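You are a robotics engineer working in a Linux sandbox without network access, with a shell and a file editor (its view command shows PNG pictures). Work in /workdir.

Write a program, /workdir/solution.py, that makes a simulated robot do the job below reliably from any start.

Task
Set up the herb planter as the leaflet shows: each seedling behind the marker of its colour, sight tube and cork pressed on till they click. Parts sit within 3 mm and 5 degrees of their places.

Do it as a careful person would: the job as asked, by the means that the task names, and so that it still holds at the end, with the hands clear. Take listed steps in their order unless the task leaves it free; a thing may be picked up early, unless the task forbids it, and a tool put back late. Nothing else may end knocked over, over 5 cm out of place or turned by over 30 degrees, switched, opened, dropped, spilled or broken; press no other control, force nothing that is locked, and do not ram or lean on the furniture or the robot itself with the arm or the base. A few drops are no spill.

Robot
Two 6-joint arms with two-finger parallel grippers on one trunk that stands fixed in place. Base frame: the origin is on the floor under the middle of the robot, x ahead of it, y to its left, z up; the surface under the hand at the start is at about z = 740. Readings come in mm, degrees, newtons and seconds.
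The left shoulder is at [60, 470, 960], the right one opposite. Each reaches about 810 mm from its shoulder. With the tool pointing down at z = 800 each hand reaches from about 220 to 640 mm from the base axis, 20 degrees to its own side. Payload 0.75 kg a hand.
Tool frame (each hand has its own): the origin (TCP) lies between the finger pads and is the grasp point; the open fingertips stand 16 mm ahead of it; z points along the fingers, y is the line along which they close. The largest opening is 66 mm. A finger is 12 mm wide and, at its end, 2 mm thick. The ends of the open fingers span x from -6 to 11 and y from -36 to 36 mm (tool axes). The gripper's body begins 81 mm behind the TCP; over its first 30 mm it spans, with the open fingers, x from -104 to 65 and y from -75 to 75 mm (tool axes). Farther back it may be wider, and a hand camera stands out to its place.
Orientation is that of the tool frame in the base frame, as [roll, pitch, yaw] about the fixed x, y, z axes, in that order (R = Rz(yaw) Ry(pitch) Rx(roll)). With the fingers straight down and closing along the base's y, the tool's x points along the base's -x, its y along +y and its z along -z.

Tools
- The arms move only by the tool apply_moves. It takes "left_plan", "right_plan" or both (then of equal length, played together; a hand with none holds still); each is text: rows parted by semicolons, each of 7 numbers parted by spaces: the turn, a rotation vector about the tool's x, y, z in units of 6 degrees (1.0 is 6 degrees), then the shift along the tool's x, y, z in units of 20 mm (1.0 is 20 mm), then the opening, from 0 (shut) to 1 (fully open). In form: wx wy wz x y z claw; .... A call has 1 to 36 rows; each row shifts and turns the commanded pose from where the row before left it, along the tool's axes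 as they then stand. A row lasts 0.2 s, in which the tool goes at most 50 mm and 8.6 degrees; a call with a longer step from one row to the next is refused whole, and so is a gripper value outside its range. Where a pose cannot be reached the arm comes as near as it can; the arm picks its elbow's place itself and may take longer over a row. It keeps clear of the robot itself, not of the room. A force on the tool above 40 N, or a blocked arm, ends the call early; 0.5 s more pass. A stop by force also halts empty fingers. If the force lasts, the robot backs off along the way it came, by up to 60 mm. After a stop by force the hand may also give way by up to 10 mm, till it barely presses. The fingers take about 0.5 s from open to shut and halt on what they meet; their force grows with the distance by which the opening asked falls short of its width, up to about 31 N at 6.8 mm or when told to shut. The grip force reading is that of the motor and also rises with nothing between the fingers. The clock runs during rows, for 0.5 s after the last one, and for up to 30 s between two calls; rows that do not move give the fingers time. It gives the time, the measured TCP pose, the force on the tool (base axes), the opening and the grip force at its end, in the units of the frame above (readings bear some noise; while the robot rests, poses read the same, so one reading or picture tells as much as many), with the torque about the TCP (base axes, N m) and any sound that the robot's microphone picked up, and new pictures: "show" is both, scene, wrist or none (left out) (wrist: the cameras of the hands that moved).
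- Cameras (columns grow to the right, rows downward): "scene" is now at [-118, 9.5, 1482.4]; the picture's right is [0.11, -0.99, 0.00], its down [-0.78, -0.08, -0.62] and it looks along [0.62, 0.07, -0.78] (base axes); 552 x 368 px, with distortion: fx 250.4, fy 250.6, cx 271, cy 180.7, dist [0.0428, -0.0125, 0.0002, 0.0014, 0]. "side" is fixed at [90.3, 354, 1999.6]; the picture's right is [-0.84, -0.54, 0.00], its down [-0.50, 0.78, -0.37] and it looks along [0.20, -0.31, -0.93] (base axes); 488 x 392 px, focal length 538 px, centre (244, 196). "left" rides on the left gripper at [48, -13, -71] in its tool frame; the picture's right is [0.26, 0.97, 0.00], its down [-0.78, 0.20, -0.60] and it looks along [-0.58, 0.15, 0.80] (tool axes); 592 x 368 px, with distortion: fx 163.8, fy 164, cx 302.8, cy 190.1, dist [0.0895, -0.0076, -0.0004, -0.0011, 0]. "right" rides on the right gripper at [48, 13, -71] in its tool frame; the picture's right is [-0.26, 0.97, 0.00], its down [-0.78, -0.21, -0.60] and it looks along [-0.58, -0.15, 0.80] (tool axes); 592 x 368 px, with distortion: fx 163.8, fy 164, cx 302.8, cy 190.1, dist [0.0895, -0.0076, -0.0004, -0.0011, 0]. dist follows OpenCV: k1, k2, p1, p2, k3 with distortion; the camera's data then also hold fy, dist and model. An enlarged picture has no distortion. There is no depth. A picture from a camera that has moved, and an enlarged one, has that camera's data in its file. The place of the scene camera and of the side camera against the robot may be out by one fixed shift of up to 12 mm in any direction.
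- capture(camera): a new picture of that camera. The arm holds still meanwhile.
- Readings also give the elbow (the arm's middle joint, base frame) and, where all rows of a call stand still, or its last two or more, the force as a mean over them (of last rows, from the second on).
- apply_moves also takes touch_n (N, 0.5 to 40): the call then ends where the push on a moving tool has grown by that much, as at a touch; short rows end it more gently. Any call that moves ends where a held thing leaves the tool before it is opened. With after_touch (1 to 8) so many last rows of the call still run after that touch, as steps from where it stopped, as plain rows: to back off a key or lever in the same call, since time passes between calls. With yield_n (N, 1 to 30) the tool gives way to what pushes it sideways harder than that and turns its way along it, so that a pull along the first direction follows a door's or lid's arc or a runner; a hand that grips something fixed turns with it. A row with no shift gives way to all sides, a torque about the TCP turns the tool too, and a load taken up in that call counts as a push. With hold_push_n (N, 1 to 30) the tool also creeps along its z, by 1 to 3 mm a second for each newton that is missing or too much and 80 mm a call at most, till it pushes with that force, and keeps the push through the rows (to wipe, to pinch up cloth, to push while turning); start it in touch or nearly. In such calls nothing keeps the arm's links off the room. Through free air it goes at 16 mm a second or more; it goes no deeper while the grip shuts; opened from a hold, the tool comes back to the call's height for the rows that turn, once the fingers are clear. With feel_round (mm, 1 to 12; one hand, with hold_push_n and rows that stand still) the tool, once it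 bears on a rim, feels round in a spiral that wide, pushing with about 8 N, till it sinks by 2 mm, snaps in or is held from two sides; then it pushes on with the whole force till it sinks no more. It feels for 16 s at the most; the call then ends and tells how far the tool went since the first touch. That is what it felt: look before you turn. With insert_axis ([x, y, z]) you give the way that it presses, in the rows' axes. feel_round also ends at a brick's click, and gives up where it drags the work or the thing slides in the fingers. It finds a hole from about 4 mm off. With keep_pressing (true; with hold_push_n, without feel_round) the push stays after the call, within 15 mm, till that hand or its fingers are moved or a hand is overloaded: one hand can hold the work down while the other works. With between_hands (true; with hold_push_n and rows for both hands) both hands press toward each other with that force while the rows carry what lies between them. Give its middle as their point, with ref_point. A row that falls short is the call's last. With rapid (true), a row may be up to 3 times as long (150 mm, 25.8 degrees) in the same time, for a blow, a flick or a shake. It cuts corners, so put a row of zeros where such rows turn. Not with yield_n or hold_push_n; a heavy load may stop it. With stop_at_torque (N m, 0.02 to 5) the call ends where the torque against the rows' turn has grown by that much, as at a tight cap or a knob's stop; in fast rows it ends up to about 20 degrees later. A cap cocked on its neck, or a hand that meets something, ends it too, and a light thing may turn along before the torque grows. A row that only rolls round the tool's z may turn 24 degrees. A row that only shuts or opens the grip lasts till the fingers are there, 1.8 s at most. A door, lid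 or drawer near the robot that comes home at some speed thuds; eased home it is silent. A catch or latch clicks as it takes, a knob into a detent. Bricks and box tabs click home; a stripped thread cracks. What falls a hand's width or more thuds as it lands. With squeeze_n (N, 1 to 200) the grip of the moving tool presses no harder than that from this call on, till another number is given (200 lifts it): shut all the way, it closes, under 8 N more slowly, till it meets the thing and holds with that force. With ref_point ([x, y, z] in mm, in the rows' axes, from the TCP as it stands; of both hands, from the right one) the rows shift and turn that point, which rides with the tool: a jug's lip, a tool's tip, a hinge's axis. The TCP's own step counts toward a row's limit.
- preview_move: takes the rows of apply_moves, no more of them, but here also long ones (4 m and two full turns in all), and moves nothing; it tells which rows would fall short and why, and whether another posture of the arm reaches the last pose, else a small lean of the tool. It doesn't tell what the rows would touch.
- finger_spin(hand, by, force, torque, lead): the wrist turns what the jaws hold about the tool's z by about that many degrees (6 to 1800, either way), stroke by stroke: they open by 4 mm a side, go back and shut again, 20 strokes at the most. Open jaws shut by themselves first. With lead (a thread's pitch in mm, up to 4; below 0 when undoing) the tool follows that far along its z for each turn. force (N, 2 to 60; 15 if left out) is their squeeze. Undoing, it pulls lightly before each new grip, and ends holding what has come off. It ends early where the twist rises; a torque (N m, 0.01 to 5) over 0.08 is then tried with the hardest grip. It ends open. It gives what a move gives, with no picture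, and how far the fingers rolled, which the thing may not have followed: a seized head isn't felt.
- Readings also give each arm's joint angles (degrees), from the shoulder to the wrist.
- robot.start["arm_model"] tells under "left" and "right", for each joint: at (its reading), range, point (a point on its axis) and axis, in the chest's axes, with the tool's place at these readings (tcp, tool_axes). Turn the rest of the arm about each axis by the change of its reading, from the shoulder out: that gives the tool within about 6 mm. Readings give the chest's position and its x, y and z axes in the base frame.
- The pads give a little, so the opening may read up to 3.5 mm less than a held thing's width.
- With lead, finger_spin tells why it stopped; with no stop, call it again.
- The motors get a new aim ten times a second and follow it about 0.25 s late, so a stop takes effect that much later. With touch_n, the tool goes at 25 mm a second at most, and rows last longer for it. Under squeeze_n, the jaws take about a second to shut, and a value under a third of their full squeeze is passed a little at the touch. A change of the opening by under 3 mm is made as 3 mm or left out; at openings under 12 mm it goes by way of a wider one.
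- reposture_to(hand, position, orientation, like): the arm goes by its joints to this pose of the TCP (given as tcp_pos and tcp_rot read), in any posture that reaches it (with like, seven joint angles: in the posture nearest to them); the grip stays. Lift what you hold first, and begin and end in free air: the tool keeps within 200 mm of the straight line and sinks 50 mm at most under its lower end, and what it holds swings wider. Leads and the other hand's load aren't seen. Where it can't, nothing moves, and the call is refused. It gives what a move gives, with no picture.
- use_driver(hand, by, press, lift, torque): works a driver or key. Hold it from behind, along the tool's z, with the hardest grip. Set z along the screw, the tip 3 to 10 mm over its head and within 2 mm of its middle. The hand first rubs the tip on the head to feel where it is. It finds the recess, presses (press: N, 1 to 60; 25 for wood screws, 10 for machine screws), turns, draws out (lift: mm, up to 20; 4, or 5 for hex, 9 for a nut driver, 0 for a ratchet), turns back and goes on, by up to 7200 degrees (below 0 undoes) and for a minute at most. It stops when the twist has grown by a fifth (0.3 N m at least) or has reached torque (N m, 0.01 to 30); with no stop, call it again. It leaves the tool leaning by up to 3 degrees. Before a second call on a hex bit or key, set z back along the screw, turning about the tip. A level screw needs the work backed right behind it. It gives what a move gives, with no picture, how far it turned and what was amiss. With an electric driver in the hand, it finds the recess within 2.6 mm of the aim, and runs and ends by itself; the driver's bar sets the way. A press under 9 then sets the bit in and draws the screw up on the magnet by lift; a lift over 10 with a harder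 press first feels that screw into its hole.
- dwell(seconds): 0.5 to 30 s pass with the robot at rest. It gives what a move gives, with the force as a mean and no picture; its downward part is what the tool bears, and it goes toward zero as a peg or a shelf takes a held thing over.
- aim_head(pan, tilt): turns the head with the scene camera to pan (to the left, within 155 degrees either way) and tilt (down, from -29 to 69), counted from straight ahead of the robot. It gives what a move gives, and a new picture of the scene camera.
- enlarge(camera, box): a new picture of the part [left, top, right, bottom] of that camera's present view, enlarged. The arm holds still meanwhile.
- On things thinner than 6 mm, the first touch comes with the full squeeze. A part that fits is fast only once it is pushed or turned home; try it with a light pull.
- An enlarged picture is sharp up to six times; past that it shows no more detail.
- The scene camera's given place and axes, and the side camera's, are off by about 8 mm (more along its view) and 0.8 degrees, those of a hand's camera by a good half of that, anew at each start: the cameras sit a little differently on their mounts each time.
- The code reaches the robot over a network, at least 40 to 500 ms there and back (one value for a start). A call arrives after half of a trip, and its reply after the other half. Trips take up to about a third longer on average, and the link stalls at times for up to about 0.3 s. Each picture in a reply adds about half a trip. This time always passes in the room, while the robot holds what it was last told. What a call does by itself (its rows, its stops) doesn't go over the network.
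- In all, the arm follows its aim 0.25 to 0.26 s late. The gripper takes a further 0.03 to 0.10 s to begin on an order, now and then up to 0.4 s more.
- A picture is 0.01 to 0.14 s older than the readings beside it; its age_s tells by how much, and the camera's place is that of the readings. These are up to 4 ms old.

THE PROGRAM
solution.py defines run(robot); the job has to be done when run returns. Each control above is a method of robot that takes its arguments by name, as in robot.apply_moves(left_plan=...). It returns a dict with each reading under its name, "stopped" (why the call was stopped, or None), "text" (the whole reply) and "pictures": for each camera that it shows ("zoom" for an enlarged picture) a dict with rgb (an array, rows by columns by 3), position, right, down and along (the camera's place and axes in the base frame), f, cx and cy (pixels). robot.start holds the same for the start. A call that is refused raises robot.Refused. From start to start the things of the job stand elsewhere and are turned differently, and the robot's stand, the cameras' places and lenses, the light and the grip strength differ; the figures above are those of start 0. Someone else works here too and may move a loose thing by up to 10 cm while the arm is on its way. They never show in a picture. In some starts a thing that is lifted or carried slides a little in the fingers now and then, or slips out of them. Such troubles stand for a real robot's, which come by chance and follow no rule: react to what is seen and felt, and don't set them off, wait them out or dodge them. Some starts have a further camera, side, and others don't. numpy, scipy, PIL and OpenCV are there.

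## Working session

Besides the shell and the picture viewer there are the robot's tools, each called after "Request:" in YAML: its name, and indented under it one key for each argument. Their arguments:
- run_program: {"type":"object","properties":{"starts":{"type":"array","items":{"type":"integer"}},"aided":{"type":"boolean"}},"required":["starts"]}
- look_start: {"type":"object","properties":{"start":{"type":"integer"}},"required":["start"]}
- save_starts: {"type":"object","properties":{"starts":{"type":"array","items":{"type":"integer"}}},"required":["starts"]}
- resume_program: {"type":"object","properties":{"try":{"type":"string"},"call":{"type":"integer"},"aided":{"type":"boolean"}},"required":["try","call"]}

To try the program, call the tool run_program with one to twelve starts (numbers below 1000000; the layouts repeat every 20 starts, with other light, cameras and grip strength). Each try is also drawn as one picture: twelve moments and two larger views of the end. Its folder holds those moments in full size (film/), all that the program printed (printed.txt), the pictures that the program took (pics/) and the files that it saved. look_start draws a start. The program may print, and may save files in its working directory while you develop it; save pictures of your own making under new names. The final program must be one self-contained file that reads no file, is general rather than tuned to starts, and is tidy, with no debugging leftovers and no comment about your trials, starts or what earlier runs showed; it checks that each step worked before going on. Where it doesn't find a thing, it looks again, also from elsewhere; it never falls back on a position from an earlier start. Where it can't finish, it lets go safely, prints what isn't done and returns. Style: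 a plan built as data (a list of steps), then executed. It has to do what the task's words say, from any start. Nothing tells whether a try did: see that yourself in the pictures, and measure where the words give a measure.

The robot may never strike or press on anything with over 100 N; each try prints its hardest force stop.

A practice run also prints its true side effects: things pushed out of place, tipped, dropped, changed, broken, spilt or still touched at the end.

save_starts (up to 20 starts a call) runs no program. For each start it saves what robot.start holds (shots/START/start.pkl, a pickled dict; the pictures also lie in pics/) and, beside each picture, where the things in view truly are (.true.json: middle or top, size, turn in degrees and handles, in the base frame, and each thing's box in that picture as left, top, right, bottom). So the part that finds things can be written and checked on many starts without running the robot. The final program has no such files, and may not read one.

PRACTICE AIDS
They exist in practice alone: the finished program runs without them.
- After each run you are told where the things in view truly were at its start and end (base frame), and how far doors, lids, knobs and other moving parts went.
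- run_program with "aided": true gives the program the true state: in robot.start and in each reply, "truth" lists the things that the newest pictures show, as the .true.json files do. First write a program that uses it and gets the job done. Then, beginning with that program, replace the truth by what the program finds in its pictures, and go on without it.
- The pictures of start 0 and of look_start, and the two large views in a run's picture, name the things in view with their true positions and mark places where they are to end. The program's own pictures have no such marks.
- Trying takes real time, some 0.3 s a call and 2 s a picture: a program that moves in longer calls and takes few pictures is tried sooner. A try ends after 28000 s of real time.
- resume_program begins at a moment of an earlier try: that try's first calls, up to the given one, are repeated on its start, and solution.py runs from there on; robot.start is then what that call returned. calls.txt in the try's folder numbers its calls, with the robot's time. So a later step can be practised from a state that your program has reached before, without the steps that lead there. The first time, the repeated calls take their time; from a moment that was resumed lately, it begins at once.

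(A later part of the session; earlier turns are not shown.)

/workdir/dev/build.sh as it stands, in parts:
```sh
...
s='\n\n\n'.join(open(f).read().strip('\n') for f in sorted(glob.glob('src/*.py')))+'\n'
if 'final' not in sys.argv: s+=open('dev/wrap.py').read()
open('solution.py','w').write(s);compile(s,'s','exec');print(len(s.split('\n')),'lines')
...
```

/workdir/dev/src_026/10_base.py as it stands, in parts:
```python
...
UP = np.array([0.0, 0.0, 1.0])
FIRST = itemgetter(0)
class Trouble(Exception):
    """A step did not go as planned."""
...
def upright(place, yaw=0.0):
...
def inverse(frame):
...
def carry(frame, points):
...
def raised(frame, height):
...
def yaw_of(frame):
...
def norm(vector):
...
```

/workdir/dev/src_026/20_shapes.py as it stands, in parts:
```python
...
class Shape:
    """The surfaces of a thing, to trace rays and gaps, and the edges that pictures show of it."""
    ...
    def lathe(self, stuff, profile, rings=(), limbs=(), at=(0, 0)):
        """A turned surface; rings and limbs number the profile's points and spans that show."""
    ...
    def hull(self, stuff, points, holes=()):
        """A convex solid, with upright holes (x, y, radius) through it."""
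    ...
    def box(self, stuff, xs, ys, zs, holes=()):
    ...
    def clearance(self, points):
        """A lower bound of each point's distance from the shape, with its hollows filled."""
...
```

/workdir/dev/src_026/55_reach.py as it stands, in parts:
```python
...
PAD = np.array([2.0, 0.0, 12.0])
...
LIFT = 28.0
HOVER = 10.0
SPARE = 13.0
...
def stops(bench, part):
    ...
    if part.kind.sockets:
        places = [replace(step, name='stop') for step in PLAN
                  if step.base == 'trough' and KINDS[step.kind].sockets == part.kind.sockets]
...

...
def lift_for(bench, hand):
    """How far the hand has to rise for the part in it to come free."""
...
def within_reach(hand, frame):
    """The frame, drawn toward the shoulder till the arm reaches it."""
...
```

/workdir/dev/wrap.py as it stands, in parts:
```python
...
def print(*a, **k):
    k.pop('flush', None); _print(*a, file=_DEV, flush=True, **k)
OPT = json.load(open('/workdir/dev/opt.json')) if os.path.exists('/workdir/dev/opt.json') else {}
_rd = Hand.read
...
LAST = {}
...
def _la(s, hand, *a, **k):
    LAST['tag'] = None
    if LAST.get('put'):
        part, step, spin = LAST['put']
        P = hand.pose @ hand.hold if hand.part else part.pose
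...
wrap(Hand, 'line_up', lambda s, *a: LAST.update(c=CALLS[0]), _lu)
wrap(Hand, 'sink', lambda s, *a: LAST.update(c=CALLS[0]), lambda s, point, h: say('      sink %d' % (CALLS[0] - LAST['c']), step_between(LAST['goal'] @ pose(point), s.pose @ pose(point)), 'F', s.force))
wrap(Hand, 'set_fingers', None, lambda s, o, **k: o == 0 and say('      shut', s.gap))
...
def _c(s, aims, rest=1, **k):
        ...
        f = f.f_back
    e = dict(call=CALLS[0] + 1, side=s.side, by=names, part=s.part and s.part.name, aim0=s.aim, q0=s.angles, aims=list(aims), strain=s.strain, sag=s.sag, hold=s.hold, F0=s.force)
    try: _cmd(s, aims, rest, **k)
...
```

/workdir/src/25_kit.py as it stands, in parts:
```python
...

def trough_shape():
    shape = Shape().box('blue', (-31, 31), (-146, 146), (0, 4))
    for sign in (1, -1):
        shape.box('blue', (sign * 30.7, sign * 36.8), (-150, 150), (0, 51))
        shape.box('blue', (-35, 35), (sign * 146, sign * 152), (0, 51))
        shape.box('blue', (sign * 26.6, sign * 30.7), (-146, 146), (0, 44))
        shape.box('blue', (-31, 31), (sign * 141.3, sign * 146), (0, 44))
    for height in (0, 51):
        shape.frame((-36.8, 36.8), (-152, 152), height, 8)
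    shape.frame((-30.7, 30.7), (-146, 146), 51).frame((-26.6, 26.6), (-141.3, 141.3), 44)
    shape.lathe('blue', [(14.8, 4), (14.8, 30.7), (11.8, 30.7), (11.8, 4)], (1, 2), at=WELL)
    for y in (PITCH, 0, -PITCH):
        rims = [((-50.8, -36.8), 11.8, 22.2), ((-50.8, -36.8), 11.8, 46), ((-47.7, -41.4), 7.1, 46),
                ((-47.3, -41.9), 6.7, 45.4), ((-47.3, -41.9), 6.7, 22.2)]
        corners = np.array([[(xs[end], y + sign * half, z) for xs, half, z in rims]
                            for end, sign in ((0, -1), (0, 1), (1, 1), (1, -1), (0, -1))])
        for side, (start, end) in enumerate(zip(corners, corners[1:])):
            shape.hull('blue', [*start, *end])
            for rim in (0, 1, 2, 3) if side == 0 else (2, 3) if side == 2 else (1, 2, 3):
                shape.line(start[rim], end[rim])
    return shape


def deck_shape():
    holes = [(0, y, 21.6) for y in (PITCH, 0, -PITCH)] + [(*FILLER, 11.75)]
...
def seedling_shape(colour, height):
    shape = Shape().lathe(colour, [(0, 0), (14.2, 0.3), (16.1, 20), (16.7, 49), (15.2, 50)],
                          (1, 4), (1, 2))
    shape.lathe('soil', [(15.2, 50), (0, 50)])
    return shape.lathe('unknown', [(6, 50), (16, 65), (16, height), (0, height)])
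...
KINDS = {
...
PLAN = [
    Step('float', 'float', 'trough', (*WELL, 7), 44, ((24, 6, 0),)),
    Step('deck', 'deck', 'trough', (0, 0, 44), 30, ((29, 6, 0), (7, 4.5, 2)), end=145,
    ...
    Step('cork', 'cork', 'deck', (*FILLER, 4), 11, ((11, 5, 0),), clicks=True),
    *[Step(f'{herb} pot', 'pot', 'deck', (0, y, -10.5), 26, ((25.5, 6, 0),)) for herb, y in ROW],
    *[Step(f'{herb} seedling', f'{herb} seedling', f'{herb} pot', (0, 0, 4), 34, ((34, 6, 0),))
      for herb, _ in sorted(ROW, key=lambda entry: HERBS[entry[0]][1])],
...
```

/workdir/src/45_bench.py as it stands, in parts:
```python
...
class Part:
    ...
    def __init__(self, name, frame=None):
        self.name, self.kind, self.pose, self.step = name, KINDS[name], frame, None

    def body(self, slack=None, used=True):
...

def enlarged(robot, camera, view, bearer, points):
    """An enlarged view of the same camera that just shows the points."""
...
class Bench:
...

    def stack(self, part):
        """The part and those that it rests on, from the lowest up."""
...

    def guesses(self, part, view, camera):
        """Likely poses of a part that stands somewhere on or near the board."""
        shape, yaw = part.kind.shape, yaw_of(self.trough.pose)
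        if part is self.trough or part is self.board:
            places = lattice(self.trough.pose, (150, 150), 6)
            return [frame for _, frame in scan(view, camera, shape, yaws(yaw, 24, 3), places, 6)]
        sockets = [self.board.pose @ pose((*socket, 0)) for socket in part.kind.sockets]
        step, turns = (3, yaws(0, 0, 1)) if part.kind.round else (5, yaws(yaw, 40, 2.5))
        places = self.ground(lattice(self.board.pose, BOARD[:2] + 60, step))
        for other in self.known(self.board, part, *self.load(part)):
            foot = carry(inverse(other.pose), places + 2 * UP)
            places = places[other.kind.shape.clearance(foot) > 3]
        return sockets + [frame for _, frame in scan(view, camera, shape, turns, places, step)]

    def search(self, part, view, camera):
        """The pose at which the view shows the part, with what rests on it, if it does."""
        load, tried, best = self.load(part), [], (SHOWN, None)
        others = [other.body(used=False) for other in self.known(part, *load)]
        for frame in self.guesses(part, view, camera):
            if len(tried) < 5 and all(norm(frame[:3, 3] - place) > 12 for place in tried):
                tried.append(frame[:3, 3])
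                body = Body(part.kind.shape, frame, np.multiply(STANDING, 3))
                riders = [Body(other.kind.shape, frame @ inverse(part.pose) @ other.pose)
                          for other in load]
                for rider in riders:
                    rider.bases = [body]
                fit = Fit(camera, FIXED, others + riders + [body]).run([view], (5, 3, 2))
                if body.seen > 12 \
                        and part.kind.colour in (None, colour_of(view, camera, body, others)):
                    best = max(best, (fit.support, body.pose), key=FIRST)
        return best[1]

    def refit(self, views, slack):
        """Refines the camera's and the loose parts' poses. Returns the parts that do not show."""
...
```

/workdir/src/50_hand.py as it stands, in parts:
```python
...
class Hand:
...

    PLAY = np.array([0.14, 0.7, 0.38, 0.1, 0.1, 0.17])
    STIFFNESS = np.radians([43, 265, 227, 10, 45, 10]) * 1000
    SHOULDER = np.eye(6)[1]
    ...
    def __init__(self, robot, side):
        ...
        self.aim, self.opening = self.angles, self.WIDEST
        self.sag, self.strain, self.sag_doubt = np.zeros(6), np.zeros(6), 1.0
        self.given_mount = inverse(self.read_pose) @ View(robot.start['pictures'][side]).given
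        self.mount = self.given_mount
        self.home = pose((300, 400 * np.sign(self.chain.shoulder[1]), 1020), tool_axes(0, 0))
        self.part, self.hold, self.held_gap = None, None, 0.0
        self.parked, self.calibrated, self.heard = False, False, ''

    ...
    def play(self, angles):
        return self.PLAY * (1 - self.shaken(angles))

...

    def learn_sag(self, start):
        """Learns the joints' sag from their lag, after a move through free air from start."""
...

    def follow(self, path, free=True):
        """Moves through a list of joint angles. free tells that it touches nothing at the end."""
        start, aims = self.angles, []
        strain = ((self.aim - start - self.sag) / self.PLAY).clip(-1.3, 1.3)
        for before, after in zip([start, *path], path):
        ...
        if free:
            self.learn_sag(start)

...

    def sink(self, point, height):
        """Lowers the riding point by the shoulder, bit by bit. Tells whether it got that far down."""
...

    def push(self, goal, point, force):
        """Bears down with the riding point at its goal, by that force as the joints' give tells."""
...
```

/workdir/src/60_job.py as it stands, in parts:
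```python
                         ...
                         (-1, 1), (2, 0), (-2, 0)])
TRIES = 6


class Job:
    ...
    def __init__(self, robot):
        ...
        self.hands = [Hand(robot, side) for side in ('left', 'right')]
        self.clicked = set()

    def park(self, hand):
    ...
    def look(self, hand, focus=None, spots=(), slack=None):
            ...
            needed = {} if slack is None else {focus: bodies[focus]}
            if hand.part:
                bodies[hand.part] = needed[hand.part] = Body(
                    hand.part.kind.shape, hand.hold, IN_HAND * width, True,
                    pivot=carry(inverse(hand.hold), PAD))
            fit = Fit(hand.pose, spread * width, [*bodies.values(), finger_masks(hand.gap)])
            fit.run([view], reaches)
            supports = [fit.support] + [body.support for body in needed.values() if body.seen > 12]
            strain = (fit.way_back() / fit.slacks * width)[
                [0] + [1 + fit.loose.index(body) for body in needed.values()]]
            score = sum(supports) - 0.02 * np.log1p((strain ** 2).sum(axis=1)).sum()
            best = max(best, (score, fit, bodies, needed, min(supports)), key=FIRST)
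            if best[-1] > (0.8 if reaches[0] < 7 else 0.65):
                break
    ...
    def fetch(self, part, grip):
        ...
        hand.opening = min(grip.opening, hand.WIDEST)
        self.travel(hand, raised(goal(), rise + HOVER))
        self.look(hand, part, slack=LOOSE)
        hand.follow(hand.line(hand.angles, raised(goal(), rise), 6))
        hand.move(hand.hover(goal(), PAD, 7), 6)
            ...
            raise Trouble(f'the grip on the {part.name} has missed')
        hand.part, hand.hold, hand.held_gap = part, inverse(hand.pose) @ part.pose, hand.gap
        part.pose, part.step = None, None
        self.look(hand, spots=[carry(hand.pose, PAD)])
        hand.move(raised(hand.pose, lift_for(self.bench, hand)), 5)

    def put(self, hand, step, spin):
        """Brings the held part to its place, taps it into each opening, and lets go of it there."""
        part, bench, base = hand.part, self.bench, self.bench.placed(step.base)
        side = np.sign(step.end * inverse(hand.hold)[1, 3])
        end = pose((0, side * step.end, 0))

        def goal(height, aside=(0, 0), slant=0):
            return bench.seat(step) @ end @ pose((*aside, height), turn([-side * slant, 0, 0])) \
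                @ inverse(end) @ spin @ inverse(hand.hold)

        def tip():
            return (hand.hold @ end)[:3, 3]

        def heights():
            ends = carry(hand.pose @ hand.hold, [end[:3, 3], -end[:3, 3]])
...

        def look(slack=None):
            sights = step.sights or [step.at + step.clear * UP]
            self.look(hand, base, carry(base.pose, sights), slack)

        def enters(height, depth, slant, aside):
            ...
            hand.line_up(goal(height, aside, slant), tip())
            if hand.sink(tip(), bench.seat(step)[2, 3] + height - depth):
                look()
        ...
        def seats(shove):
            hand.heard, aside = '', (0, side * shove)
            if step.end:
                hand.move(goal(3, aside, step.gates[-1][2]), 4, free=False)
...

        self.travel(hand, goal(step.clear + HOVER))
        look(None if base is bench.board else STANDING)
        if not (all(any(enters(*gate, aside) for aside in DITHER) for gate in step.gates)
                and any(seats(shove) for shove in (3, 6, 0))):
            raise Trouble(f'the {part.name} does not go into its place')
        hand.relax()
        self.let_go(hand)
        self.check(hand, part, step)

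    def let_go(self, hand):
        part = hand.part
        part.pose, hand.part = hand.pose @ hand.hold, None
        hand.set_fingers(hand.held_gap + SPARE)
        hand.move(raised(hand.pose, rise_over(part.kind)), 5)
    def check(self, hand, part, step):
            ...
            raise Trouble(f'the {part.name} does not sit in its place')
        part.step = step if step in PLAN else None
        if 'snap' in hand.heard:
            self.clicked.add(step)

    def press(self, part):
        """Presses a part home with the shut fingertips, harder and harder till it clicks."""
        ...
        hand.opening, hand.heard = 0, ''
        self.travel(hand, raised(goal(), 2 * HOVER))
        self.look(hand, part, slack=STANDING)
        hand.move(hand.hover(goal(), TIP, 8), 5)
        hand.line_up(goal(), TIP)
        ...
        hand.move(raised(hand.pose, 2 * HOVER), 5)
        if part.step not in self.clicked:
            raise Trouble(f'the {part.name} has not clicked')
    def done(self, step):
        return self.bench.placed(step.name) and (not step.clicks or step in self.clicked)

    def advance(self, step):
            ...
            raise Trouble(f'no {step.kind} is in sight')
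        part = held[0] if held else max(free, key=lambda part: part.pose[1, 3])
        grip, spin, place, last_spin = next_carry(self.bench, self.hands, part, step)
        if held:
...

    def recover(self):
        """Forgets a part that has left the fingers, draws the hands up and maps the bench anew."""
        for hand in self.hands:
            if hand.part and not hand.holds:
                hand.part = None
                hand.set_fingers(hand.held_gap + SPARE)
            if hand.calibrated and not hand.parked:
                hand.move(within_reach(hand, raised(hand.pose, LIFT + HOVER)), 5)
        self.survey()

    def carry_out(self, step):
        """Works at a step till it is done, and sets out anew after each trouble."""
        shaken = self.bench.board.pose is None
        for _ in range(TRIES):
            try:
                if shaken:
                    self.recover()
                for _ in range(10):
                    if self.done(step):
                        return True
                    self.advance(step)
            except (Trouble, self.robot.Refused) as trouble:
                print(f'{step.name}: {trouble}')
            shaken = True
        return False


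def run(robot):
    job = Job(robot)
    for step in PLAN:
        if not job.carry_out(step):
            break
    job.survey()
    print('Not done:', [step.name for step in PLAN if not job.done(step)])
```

```bash
cd /workdir; cat > dev/ed.py <<'E'
def sub(f,a,b,n=1):
    f='/workdir/'+f; s=open(f).read(); assert s.count(a)==n,(f,a,s.count(a)); open(f,'w').write(s.replace(a,b))
def between(f,a,b,new):
    f='/workdir/'+f; s=open(f).read(); i=s.index(a); j=s.index(b,i+1) if b else len(s); open(f,'w').write(s[:i]+new+s[j:])
K,V,B,H,R,J,W='src/25_kit.py','src/30_vision.py','src/45_bench.py','src/50_hand.py','src/55_reach.py','src/60_job.py','dev/wrap.py'
E
cd dev; python3 - <<'E'
from ed import *
between(K,'def trough_shape','def deck_shape','''def trough_shape():
    shape = Shape().box('blue', (-31, 31), (-146, 146), (0, 4))
    for sign in (1, -1):
        shape.box('blue', (sign * 30.7, sign * 36.8), (-150, 150), (0, 51))
        shape.box('blue', (-35, 35), (sign * 146.3, sign * 152.3), (0, 51))
        shape.box('blue', (sign * 26.5, sign * 30.7), (-146.3, 146.3), (0, 44))
        shape.box('blue', (-31, 31), (sign * 141.3, sign * 146.3), (0, 44))
    for height in (0, 51):
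        shape.frame((-36.8, 36.8), (-152.3, 152.3), height, 8)
    shape.frame((-30.7, 30.7), (-146.3, 146.3), 51).frame((-26.5, 26.5), (-141.3, 141.3), 44)
    shape.lathe('blue', [(14.7, 4), (14.7, 30.3), (11.8, 30.3), (11.8, 4)], (1, 2), at=WELL)
    rims = [((-50.9, -36.8), 11.8, 22), ((-50.9, -36.8), 11.8, 46), ((-47.5, -41.7), 7, 46),
            ((-47.3, -41.9), 6.7, 45.4), ((-47.3, -41.9), 6.7, 22)]
    for y in (PITCH, 0, -PITCH):
        corners = np.array([[(xs[end], y + sign * half, z) for xs, half, z in rims]
                            for end, sign in ((0, -1), (0, 1), (1, 1), (1, -1), (0, -1))])
        for start, end, shown in zip(corners, corners[1:], ((0, 1, 2), (1, 2), (2,), (1, 2))):
            shape.hull('blue', [*start, *end])
            for rim in shown:
                shape.line(start[rim], end[rim])
    return shape


''')
sub(K,"((-47.3, -41.9), 6.7, 45.4), ((-47.3, -41.9), 6.7, 22)]","((-47.5, -41.7), 7, 22)]")
sub(K,"[(0, 0), (14.2, 0.3), (16.1, 20), (16.7, 49), (15.2, 50)]","[(0, 0), (14.3, 0.5), (16.1, 20), (16.8, 49), (15.3, 50)]")
sub(K,"[(15.2, 50), (0, 50)]","[(15.3, 50), (0, 50)]")
sub(K,"(0, y, -10.5), 26","(0, y, -10.3), 26")
sub(K,"(0, 0, 4), 34, ((34, 6, 0),))","(0, 0, 4.5), 34, ((33, 6, 0),))")
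sub(K,"((24, 6, 0),)","((23.5, 6, 0),)")
# hand
sub(H,"    PLAY = np.array([0.14, 0.7, 0.38, 0.1, 0.1, 0.17])\n","    PLAY = np.array([0.14, 0.85, 0.38, 0.1, 0.1, 0.17])\n")
sub(H,"        self.sag, self.strain, self.sag_doubt = np.zeros(6), np.zeros(6), 1.0\n","        self.sag, self.sag_doubt = np.zeros(6), 1.0\n        self.friction, self.strain = self.PLAY, np.zeros(6)\n")
sub(H,"return self.PLAY * (1 - self.shaken(angles))","return self.friction * (1 - self.shaken(angles))")
between(H,'    def learn_sag(','    def follow(','''    def learn_lag(self, start):
        """Learns the joints' sag and friction from their lag, after a free move from start."""
        lag, play, shaken = self.aim - self.angles, self.play(self.angles), self.shaken(self.angles)
        error = lag - self.strain * play - self.sag
        gain = self.sag_doubt / (self.sag_doubt + self.TREMOR ** 2)
        sliding = (np.abs(self.angles - start) > 0.15) | (error * self.strain > 0)
        rate = 0.35 * (1 - shaken) * sliding * (np.abs(self.strain) >= 1)
        self.friction = np.clip(self.friction + rate * (1 - gain) * error * self.strain,
                                0.6 * self.PLAY, 1.6 * self.PLAY)
        self.sag = np.clip(self.sag + (shaken * gain + rate * (1 + gain)) * error,
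                           lag - 1.3 * play - shaken, lag + 1.3 * play + shaken)
        self.sag_doubt *= 1 - gain

''')
sub(H,"self.learn_sag(start)","self.learn_lag(start)",2)
sub(H,"((self.aim - start - self.sag) / self.PLAY)","((self.aim - start - self.sag) / self.friction)")
between(H,'    def sink(','    def push(','''    def sink(self, point, height, depth=0.0):
        """Lowers the riding point by the shoulder, bit by bit, to that depth under height.

        Tells whether it got there. It may meet something at height, and then stops pressing.
        """
        def above():
            return carry(self.pose, point)[2] - height

        angles, aim, target, slack = self.mean_angles, self.aim.copy(), min(above(), 1), 8
        for _ in range(10):
            start, target = self.angles, target - min(2.5, above() + depth + 0.5, target + depth + 9)
            aim[1] = self.dipped(angles, point, height + target)[1] + self.sag[1] + self.friction[1]
            self.ease(aim, self.SHOULDER)
            slack = min(above() - target, 8 if above() > 2 else slack)
            if above() < 0.8 - depth:
                self.learn_lag(start)
                return True
            if above() - target > slack + 4.5:
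                break
        return False

''')
sub(H,"start, target = self.angles, target - min(2.5, above() + depth + 0.5, target + depth + 9)","start, target = self.angles, target - min(2.5, above() + depth + 0.5)")
sub(H,"min(above(), 1), 8","min(above(), 2 - depth / 4), 8")
sub(H,"        self.part, self.hold, self.held_gap = None, None, 0.0\n","        self.part, self.hold, self.held_gap, self.origin = None, None, 0.0, None\n")
# bench
sub(B,"        self.name, self.kind, self.pose, self.step = name, KINDS[name], frame, None\n","        self.name, self.kind, self.pose = name, KINDS[name], frame\n        self.step, self.clicked = None, False\n")
sub(B,'''    def stack(self, part):''','''    def berths(self, part):
        """The steps, not yet done, whose place would take the part."""
        return [step for step in PLAN if step.kind.split()[-1] == part.name.split()[-1]
                and self.placed(step.base) and not self.placed(step.name)]

    def stack(self, part):''')
between(B,'    def guesses(','    def refit(','''    def guesses(self, part, view, camera):
        """Likely poses of a part: in a socket or a seat, or standing on or near the board."""
        shape, yaw = part.kind.shape, yaw_of(self.trough.pose)
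        if part is self.trough or part is self.board:
            places = lattice(self.trough.pose, (150, 150), 6)
            return distinct(scan(view, camera, shape, yaws(yaw, 24, 3), places, 6), 5)
        step, turns = (3, yaws(0, 0, 1)) if part.kind.round else (5, yaws(yaw, 40, 2.5))
        places = self.ground(lattice(self.board.pose, BOARD[:2] + 60, step))
        for other in self.known(self.board, part, *self.load(part)):
            foot = carry(inverse(other.pose), places + 2 * UP)
            places = places[other.kind.shape.clearance(foot) > 3]
        return [self.board.pose @ pose((*socket, 0)) for socket in part.kind.sockets] \\
            + [self.seat(berth) for berth in self.berths(part)] \\
            + distinct(scan(view, camera, shape, turns, places, step), 4)

    def search(self, part, view, camera):
        """The pose at which the view shows the part, with what rests on it, if it does."""
        load, best = self.load(part), (SHOWN, None)
        others = [other.body(used=False) for other in self.known(part, *load)]
        for frame in self.guesses(part, view, camera):
            body = Body(part.kind.shape, frame, np.multiply(STANDING, 3))
            riders = [Body(other.kind.shape, frame @ inverse(part.pose) @ other.pose)
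                      for other in load]
            for rider in riders:
                rider.bases = [body]
            fit = Fit(camera, FIXED, others + riders + [body]).run([view], (5, 3, 2))
            if body.seen > 12 and part.kind.colour in (None, colour_of(view, camera, body, others)):
                best = max(best, (fit.support, body.pose), key=FIRST)
        return best[1]

''')
sub(B,'''def enlarged(''','''def distinct(found, count):
    """The first few of a scan's poses that lie well apart."""
    frames = []
    for _, frame in found:
        if len(frames) < count and all(norm(frame[:3, 3] - other[:3, 3]) > 12 for other in frames):
            frames.append(frame)
    return frames


def enlarged(''')
between(R,"        places = [replace(step, name='stop') for step in PLAN","    else:","        places = [replace(step, name='stop') for step in bench.berths(part)]\n")
# job
sub(J,"        self.clicked = set()\n","        self.doubted = set()\n")
sub(J,"            if hand.sink(tip(), bench.seat(step)[2, 3] + height - depth):","            if hand.sink(tip(), bench.seat(step)[2, 3] + height, depth):")
sub(J,"            hand.heard, aside = '', (0, side * shove)\n","            aside = (0, side * shove)\n")
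sub(J,"""        if hand.part:
            hand.hold = bodies[hand.part].pose
""","""        if hand.part:
            hand.hold = bodies[hand.part].pose
        return bodies

    def arrive(self, hand, goal, *sight):
        \"\"\"Takes the hand to goal and looks, also whether a loose part is gone from its place.\"\"\"
        self.travel(hand, goal)
        for part, body in self.look(hand, *sight).items():
            if body.seen > 60 and body.support < 0.15 and not part.step and part not in self.doubted:
                self.doubted.add(part)
                raise Trouble(f'the {part.name} seems to have been moved')
""")
sub(J,"""        self.travel(hand, raised(goal(), rise + HOVER))
        self.look(hand, part, slack=LOOSE)
""","""        self.arrive(hand, raised(goal(), rise + HOVER), part, (), LOOSE)
""")
between(J,"        hand.part, hand.hold, hand.held_gap = part","    def put(",'''        hand.part, hand.hold, hand.held_gap = part, inverse(hand.pose) @ part.pose, hand.gap
        hand.origin, hand.heard = part.pose, ''
        part.pose, part.step, part.clicked = None, None, False
        self.look(hand, spots=[carry(hand.pose, PAD)])
        self.draw_out(hand, hand.origin)

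    def draw_out(self, hand, rest):
        """Lifts the held part clear from its pose rest, with a wiggle where it binds in a socket."""
        rise = lift_for(self.bench, hand)
        hand.move(raised(rest, 2) @ inverse(hand.hold), 5, free=False)
        for yaw in (0, 2, -2, 4, -4):
            hand.move(raised(rest @ upright((0, 0, 0), yaw), rise) @ inverse(hand.hold), 5, False)
            if (hand.pose @ hand.hold)[2, 3] > rest[2, 3] + rise - 13:
                return
        name = hand.part.name
        self.let_go(hand)
        raise Trouble(f'the {name} is stuck')

''')
sub(J,"""        def look(slack=None):
            sights = step.sights or [step.at + step.clear * UP]
            self.look(hand, base, carry(base.pose, sights), slack)
""","""        def sights():
            return carry(base.pose, step.sights or [step.at + step.clear * UP])

        def look():
            self.look(hand, base, sights())
""")
sub(J,"""        self.travel(hand, goal(step.clear + HOVER))
        look(None if base is bench.board else STANDING)
""","""        self.arrive(hand, goal(step.clear + HOVER), base, sights(),
                    None if base is bench.board else STANDING)
""")
sub(J,"""        hand.relax()
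        self.let_go(hand)
        self.check""","""        self.let_go(hand)
        self.check""")
sub(J,"""        part = hand.part
        part.pose, hand.part""","""        part = hand.part
        hand.relax()
        part.pose, hand.part""")
sub(J,"""        part.step = step if step in PLAN else None
        if 'snap' in hand.heard:
            self.clicked.add(step)
""","""        part.step, part.clicked = step if step in PLAN else None, 'snap' in hand.heard
""")
sub(J,"""        self.travel(hand, raised(goal(), 2 * HOVER))
        self.look(hand, part, slack=STANDING)
""","""        self.arrive(hand, raised(goal(), 2 * HOVER), part, (), STANDING)
""")
sub(J,"""            if 'snap' in hand.heard:
                self.clicked.add(part.step)
                break
""","""            part.clicked = 'snap' in hand.heard
            if part.clicked:
                break
""")
sub(J,"        if part.step not in self.clicked:","        if not part.clicked:")
sub(J,"""        return self.bench.placed(step.name) and (not step.clicks or step in self.clicked)
""","""        part = self.bench.placed(step.name)
        return part is not None and (part.clicked or not step.clicks)
""")
sub(J,"""        part = held[0] if held else max(free, key=lambda part: part.pose[1, 3])
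""","""        seat = self.bench.seat(step)[:3, 3]
        part = held[0] if held else max(free, key=lambda part: (norm(part.pose[:3, 3] - seat) < 30,
                                                                part.pose[1, 3]))
""")
between(J,"    def recover(",None,'''    def recover(self):
        """Forgets a part that has left the fingers, draws the hands up and maps the bench anew."""
        for hand in self.hands:
            if hand.part and not hand.holds:
                hand.part = None
                hand.set_fingers(hand.held_gap + SPARE)
            if hand.calibrated and not hand.parked:
                hand.move(within_reach(hand, raised(hand.pose, LIFT + HOVER)), 5)
        self.survey()

    def put_back(self):
        """Sets a part that is still held down where it was taken from."""
        for hand in self.hands:
            if hand.holds:
                goal = hand.origin @ inverse(hand.hold)
                self.travel(hand, raised(goal, LIFT + HOVER))
                hand.move(raised(goal, 5), 5, free=False)
                hand.sink(hand.hold[:3, 3], hand.origin[2, 3])
                self.let_go(hand)

    def succeeds(self, action, *args):
        """Runs an action. Tells whether it went through, and prints the trouble if not."""
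        try:
            action(*args)
        except (Trouble, self.robot.Refused) as trouble:
            print('Trouble:', trouble)
            return False
        return True

    def carry_out(self, step):
        """Works at a step till it is done, and sets out anew after each trouble."""
        troubles, mapped = 0, self.bench.board.pose is not None
        self.doubted.clear()
        for _ in range(MOVES):
            if troubles == TRIES or mapped and self.done(step):
                break
            mapped = self.succeeds(self.advance, step) if mapped else self.succeeds(self.recover)
            troubles += not mapped
        return self.done(step)


def run(robot):
    job = Job(robot)
    for _ in range(2):
        for step in PLAN:
            if not job.carry_out(step):
                break
        job.succeeds(job.put_back)
        job.succeeds(job.recover) or job.succeeds(job.recover)
        left = [step.name for step in PLAN if not job.done(step)]
        if not left:
            print('The planter is set up.')
            return
    print('Not done:', ', '.join(left))
''')
sub(J,"TRIES = 6\n","TRIES, MOVES = 6, 30\n")
sub(W,"lambda s, point, h: say('      sink","lambda s, point, h, d=0: say('      sink")
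sub(W,"strain=s.strain, sag=s.sag,","strain=s.strain, sag=s.sag, friction=s.friction,")
sub(W,"""    if LAST.get('put'):
        part, step, spin""","""    if LAST.get('put') and s.bench.placed(LAST['put'][1].base):
        part, step, spin""")
E
./build.sh; python3 t30.py 2>&1 | grep -c "\->"; python3 t30.py 2>&1 | tail -22 | cut -c1-110
```

```text
2008 lines
100
   basil marker -> stop [-44.6 -70.   28. ] right h-0 t30 h-0 t30 519 569 [ 37.  45.  73. -27.  40.  54.] [ 52
   basil marker -> basil marker  left h-5 t40 h-5 t40 581 471 [ 56.  60.  43. -37.  56.  67.] [ 47.  36.  90. 
   chives marker -> chives marker  right h5 t45 h5 t45 378 589 [ 52.  28. 115. -86.  31. 122.] [ 58.  64.  36.
   parsley marker -> parsley marker  right h-0 t25 h-0 t25 478 580 [ 41.  37.  87. -26.  39.  58.] [ 50.  57. 
shift (100, 50)
   float -> float  left h-25 t20 h-35 t20 418 560 [ 28.  25. 105.  -2.  30.   5.] [28. 50. 56.  3. 54. -8.] 0.
   deck -> deck  left h-0 t20 h-0 t20 476 572 [ 40.  39.  88. -20.  39.  54.] [ 33.  54.  49. -12.  60.  37.] 
   sight tube -> sight tube  left h-25 t25 h-25 t25 530 545 [21. 48. 69.  3. 38. -6.] [29. 45. 63. -2. 48.  6.
     press left h-25 t20 0.3 568
   cork -> stop [-45. -20.   0.] left h-25 t20 h-55 t20 482 546 [24. 39. 86.  1. 35. -2.] [ 45.  51.  62.   5.
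   cork -> cork  right h85 t30 h35 t30 571 573 [ 43.  59.  49.  25.  51. -54.] [36. 55. 48. -0. 47.  1.] 0.6s
     press right h35 t30 0.4 575
   basil pot -> basil pot  left h-85 t25 h-55 t25 367 577 [ 23.  22. 117.  40.  35. -94.] [ 30.  56.  46.  13.
   chives pot -> chives pot  left h-115 t35 h-45 t35 445 578 [  27.   35.   97.   44.   56. -116.] [ 36.  58. 
   parsley pot -> parsley pot  right h15 t40 h45 t40 553 575 [ 67.  55.  59. -43.  48.  77.] [ 38.  58.  47.  
   parsley seedling -> parsley seedling  right h-5 t40 h35 t40 523 575 [ 66.  48.  72. -47.  56.  97.] [40. 56
   basil seedling -> basil seedling  left h-55 t30 h-55 t30 540 563 [58. 49. 65. -3. 36.  5.] [ 29.  51.  54. 
   chives seedling -> chives seedling  left h-65 t40 h-25 t40 569 566 [ 60.  58.  50.   7.  31. -10.] [ 41.  5
   basil marker -> stop [-44.6 -70.   28. ] right h-0 t40 h-0 t40 535 580 [ 35.  50.  67. -40.  35.  63.] [ 50
   basil marker -> basil marker  left h-10 t45 h-10 t45 591 488 [ 53.  65.  34. -38.  51.  59.] [ 42.  40.  84
   chives marker -> chives marker  right h15 t50 h15 t50 385 589 [  44.   31.  113. -114.   24.  136.] [ 54.  
   parsley marker -> parsley marker  right h-0 t40 h-0 t40 479 580 [ 40.  40.  87. -53.  31.  82.] [ 50.  59. 
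```

```bash
cd /workdir && ls && ls dev && wc -l src/*.py dev/src/*.py 2>/dev/null; cat dev/opt.json; cat dev/build.sh; ls runs | tail
```

```text
dev
pics
runs
shots
solution.py
src
start0
D.pkl
ba.py
build.sh
ed.py
exp1.py
exp2.py
exp3.py
exp4.py
exp5.py
exp6.py
exp_head.py
finger.pkl
jl.py
lg
lib.py
model0.py
o.png
opt.json
pecks.py
plot.py
poses.pkl
seat.py
show.py
src_021
src_023
src_026
st.py
t1.py
t10.py
t11.py
t12.py
t13.py
t14.py
t15.py
t16.py
t17.py
t2.py
t20.py
t21.py
t22.py
t23.py
t24.py
t25.py
t26.py
t3.py
t30.py
t31.py
t32.py
t33.py
t34.py
t35.py
t36.py
t37.py
t38.py
t4.py
t40.py
t41.py
t42.py
t43.py
t44.py
t45.py
t5.py
t6.py
t7.py
t8.py
t9.py
tr
util.py
wrap.py
   84 src/10_base.py
  156 src/20_shapes.py
  158 src/25_kit.py
  383 src/30_vision.py
   62 src/40_chain.py
  208 src/45_bench.py
  274 src/50_hand.py
  212 src/55_reach.py
  330 src/60_job.py
 1867 total
{}
#!/bin/bash
cd /workdir
python3 - "$@" <<'P'
import glob,sys
s='\n\n\n'.join(open(f).read().strip('\n') for f in sorted(glob.glob('src/*.py')))+'\n'
if 'final' not in sys.argv: s+=open('dev/wrap.py').read()
open('solution.py','w').write(s);compile(s,'s','exec');print(len(s.split('\n')),'lines')
P
024_start11
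024_start3
024_start6
024_start8
025_start8
026_start8
027_start106
027_start108
027_start110
027_start114
```

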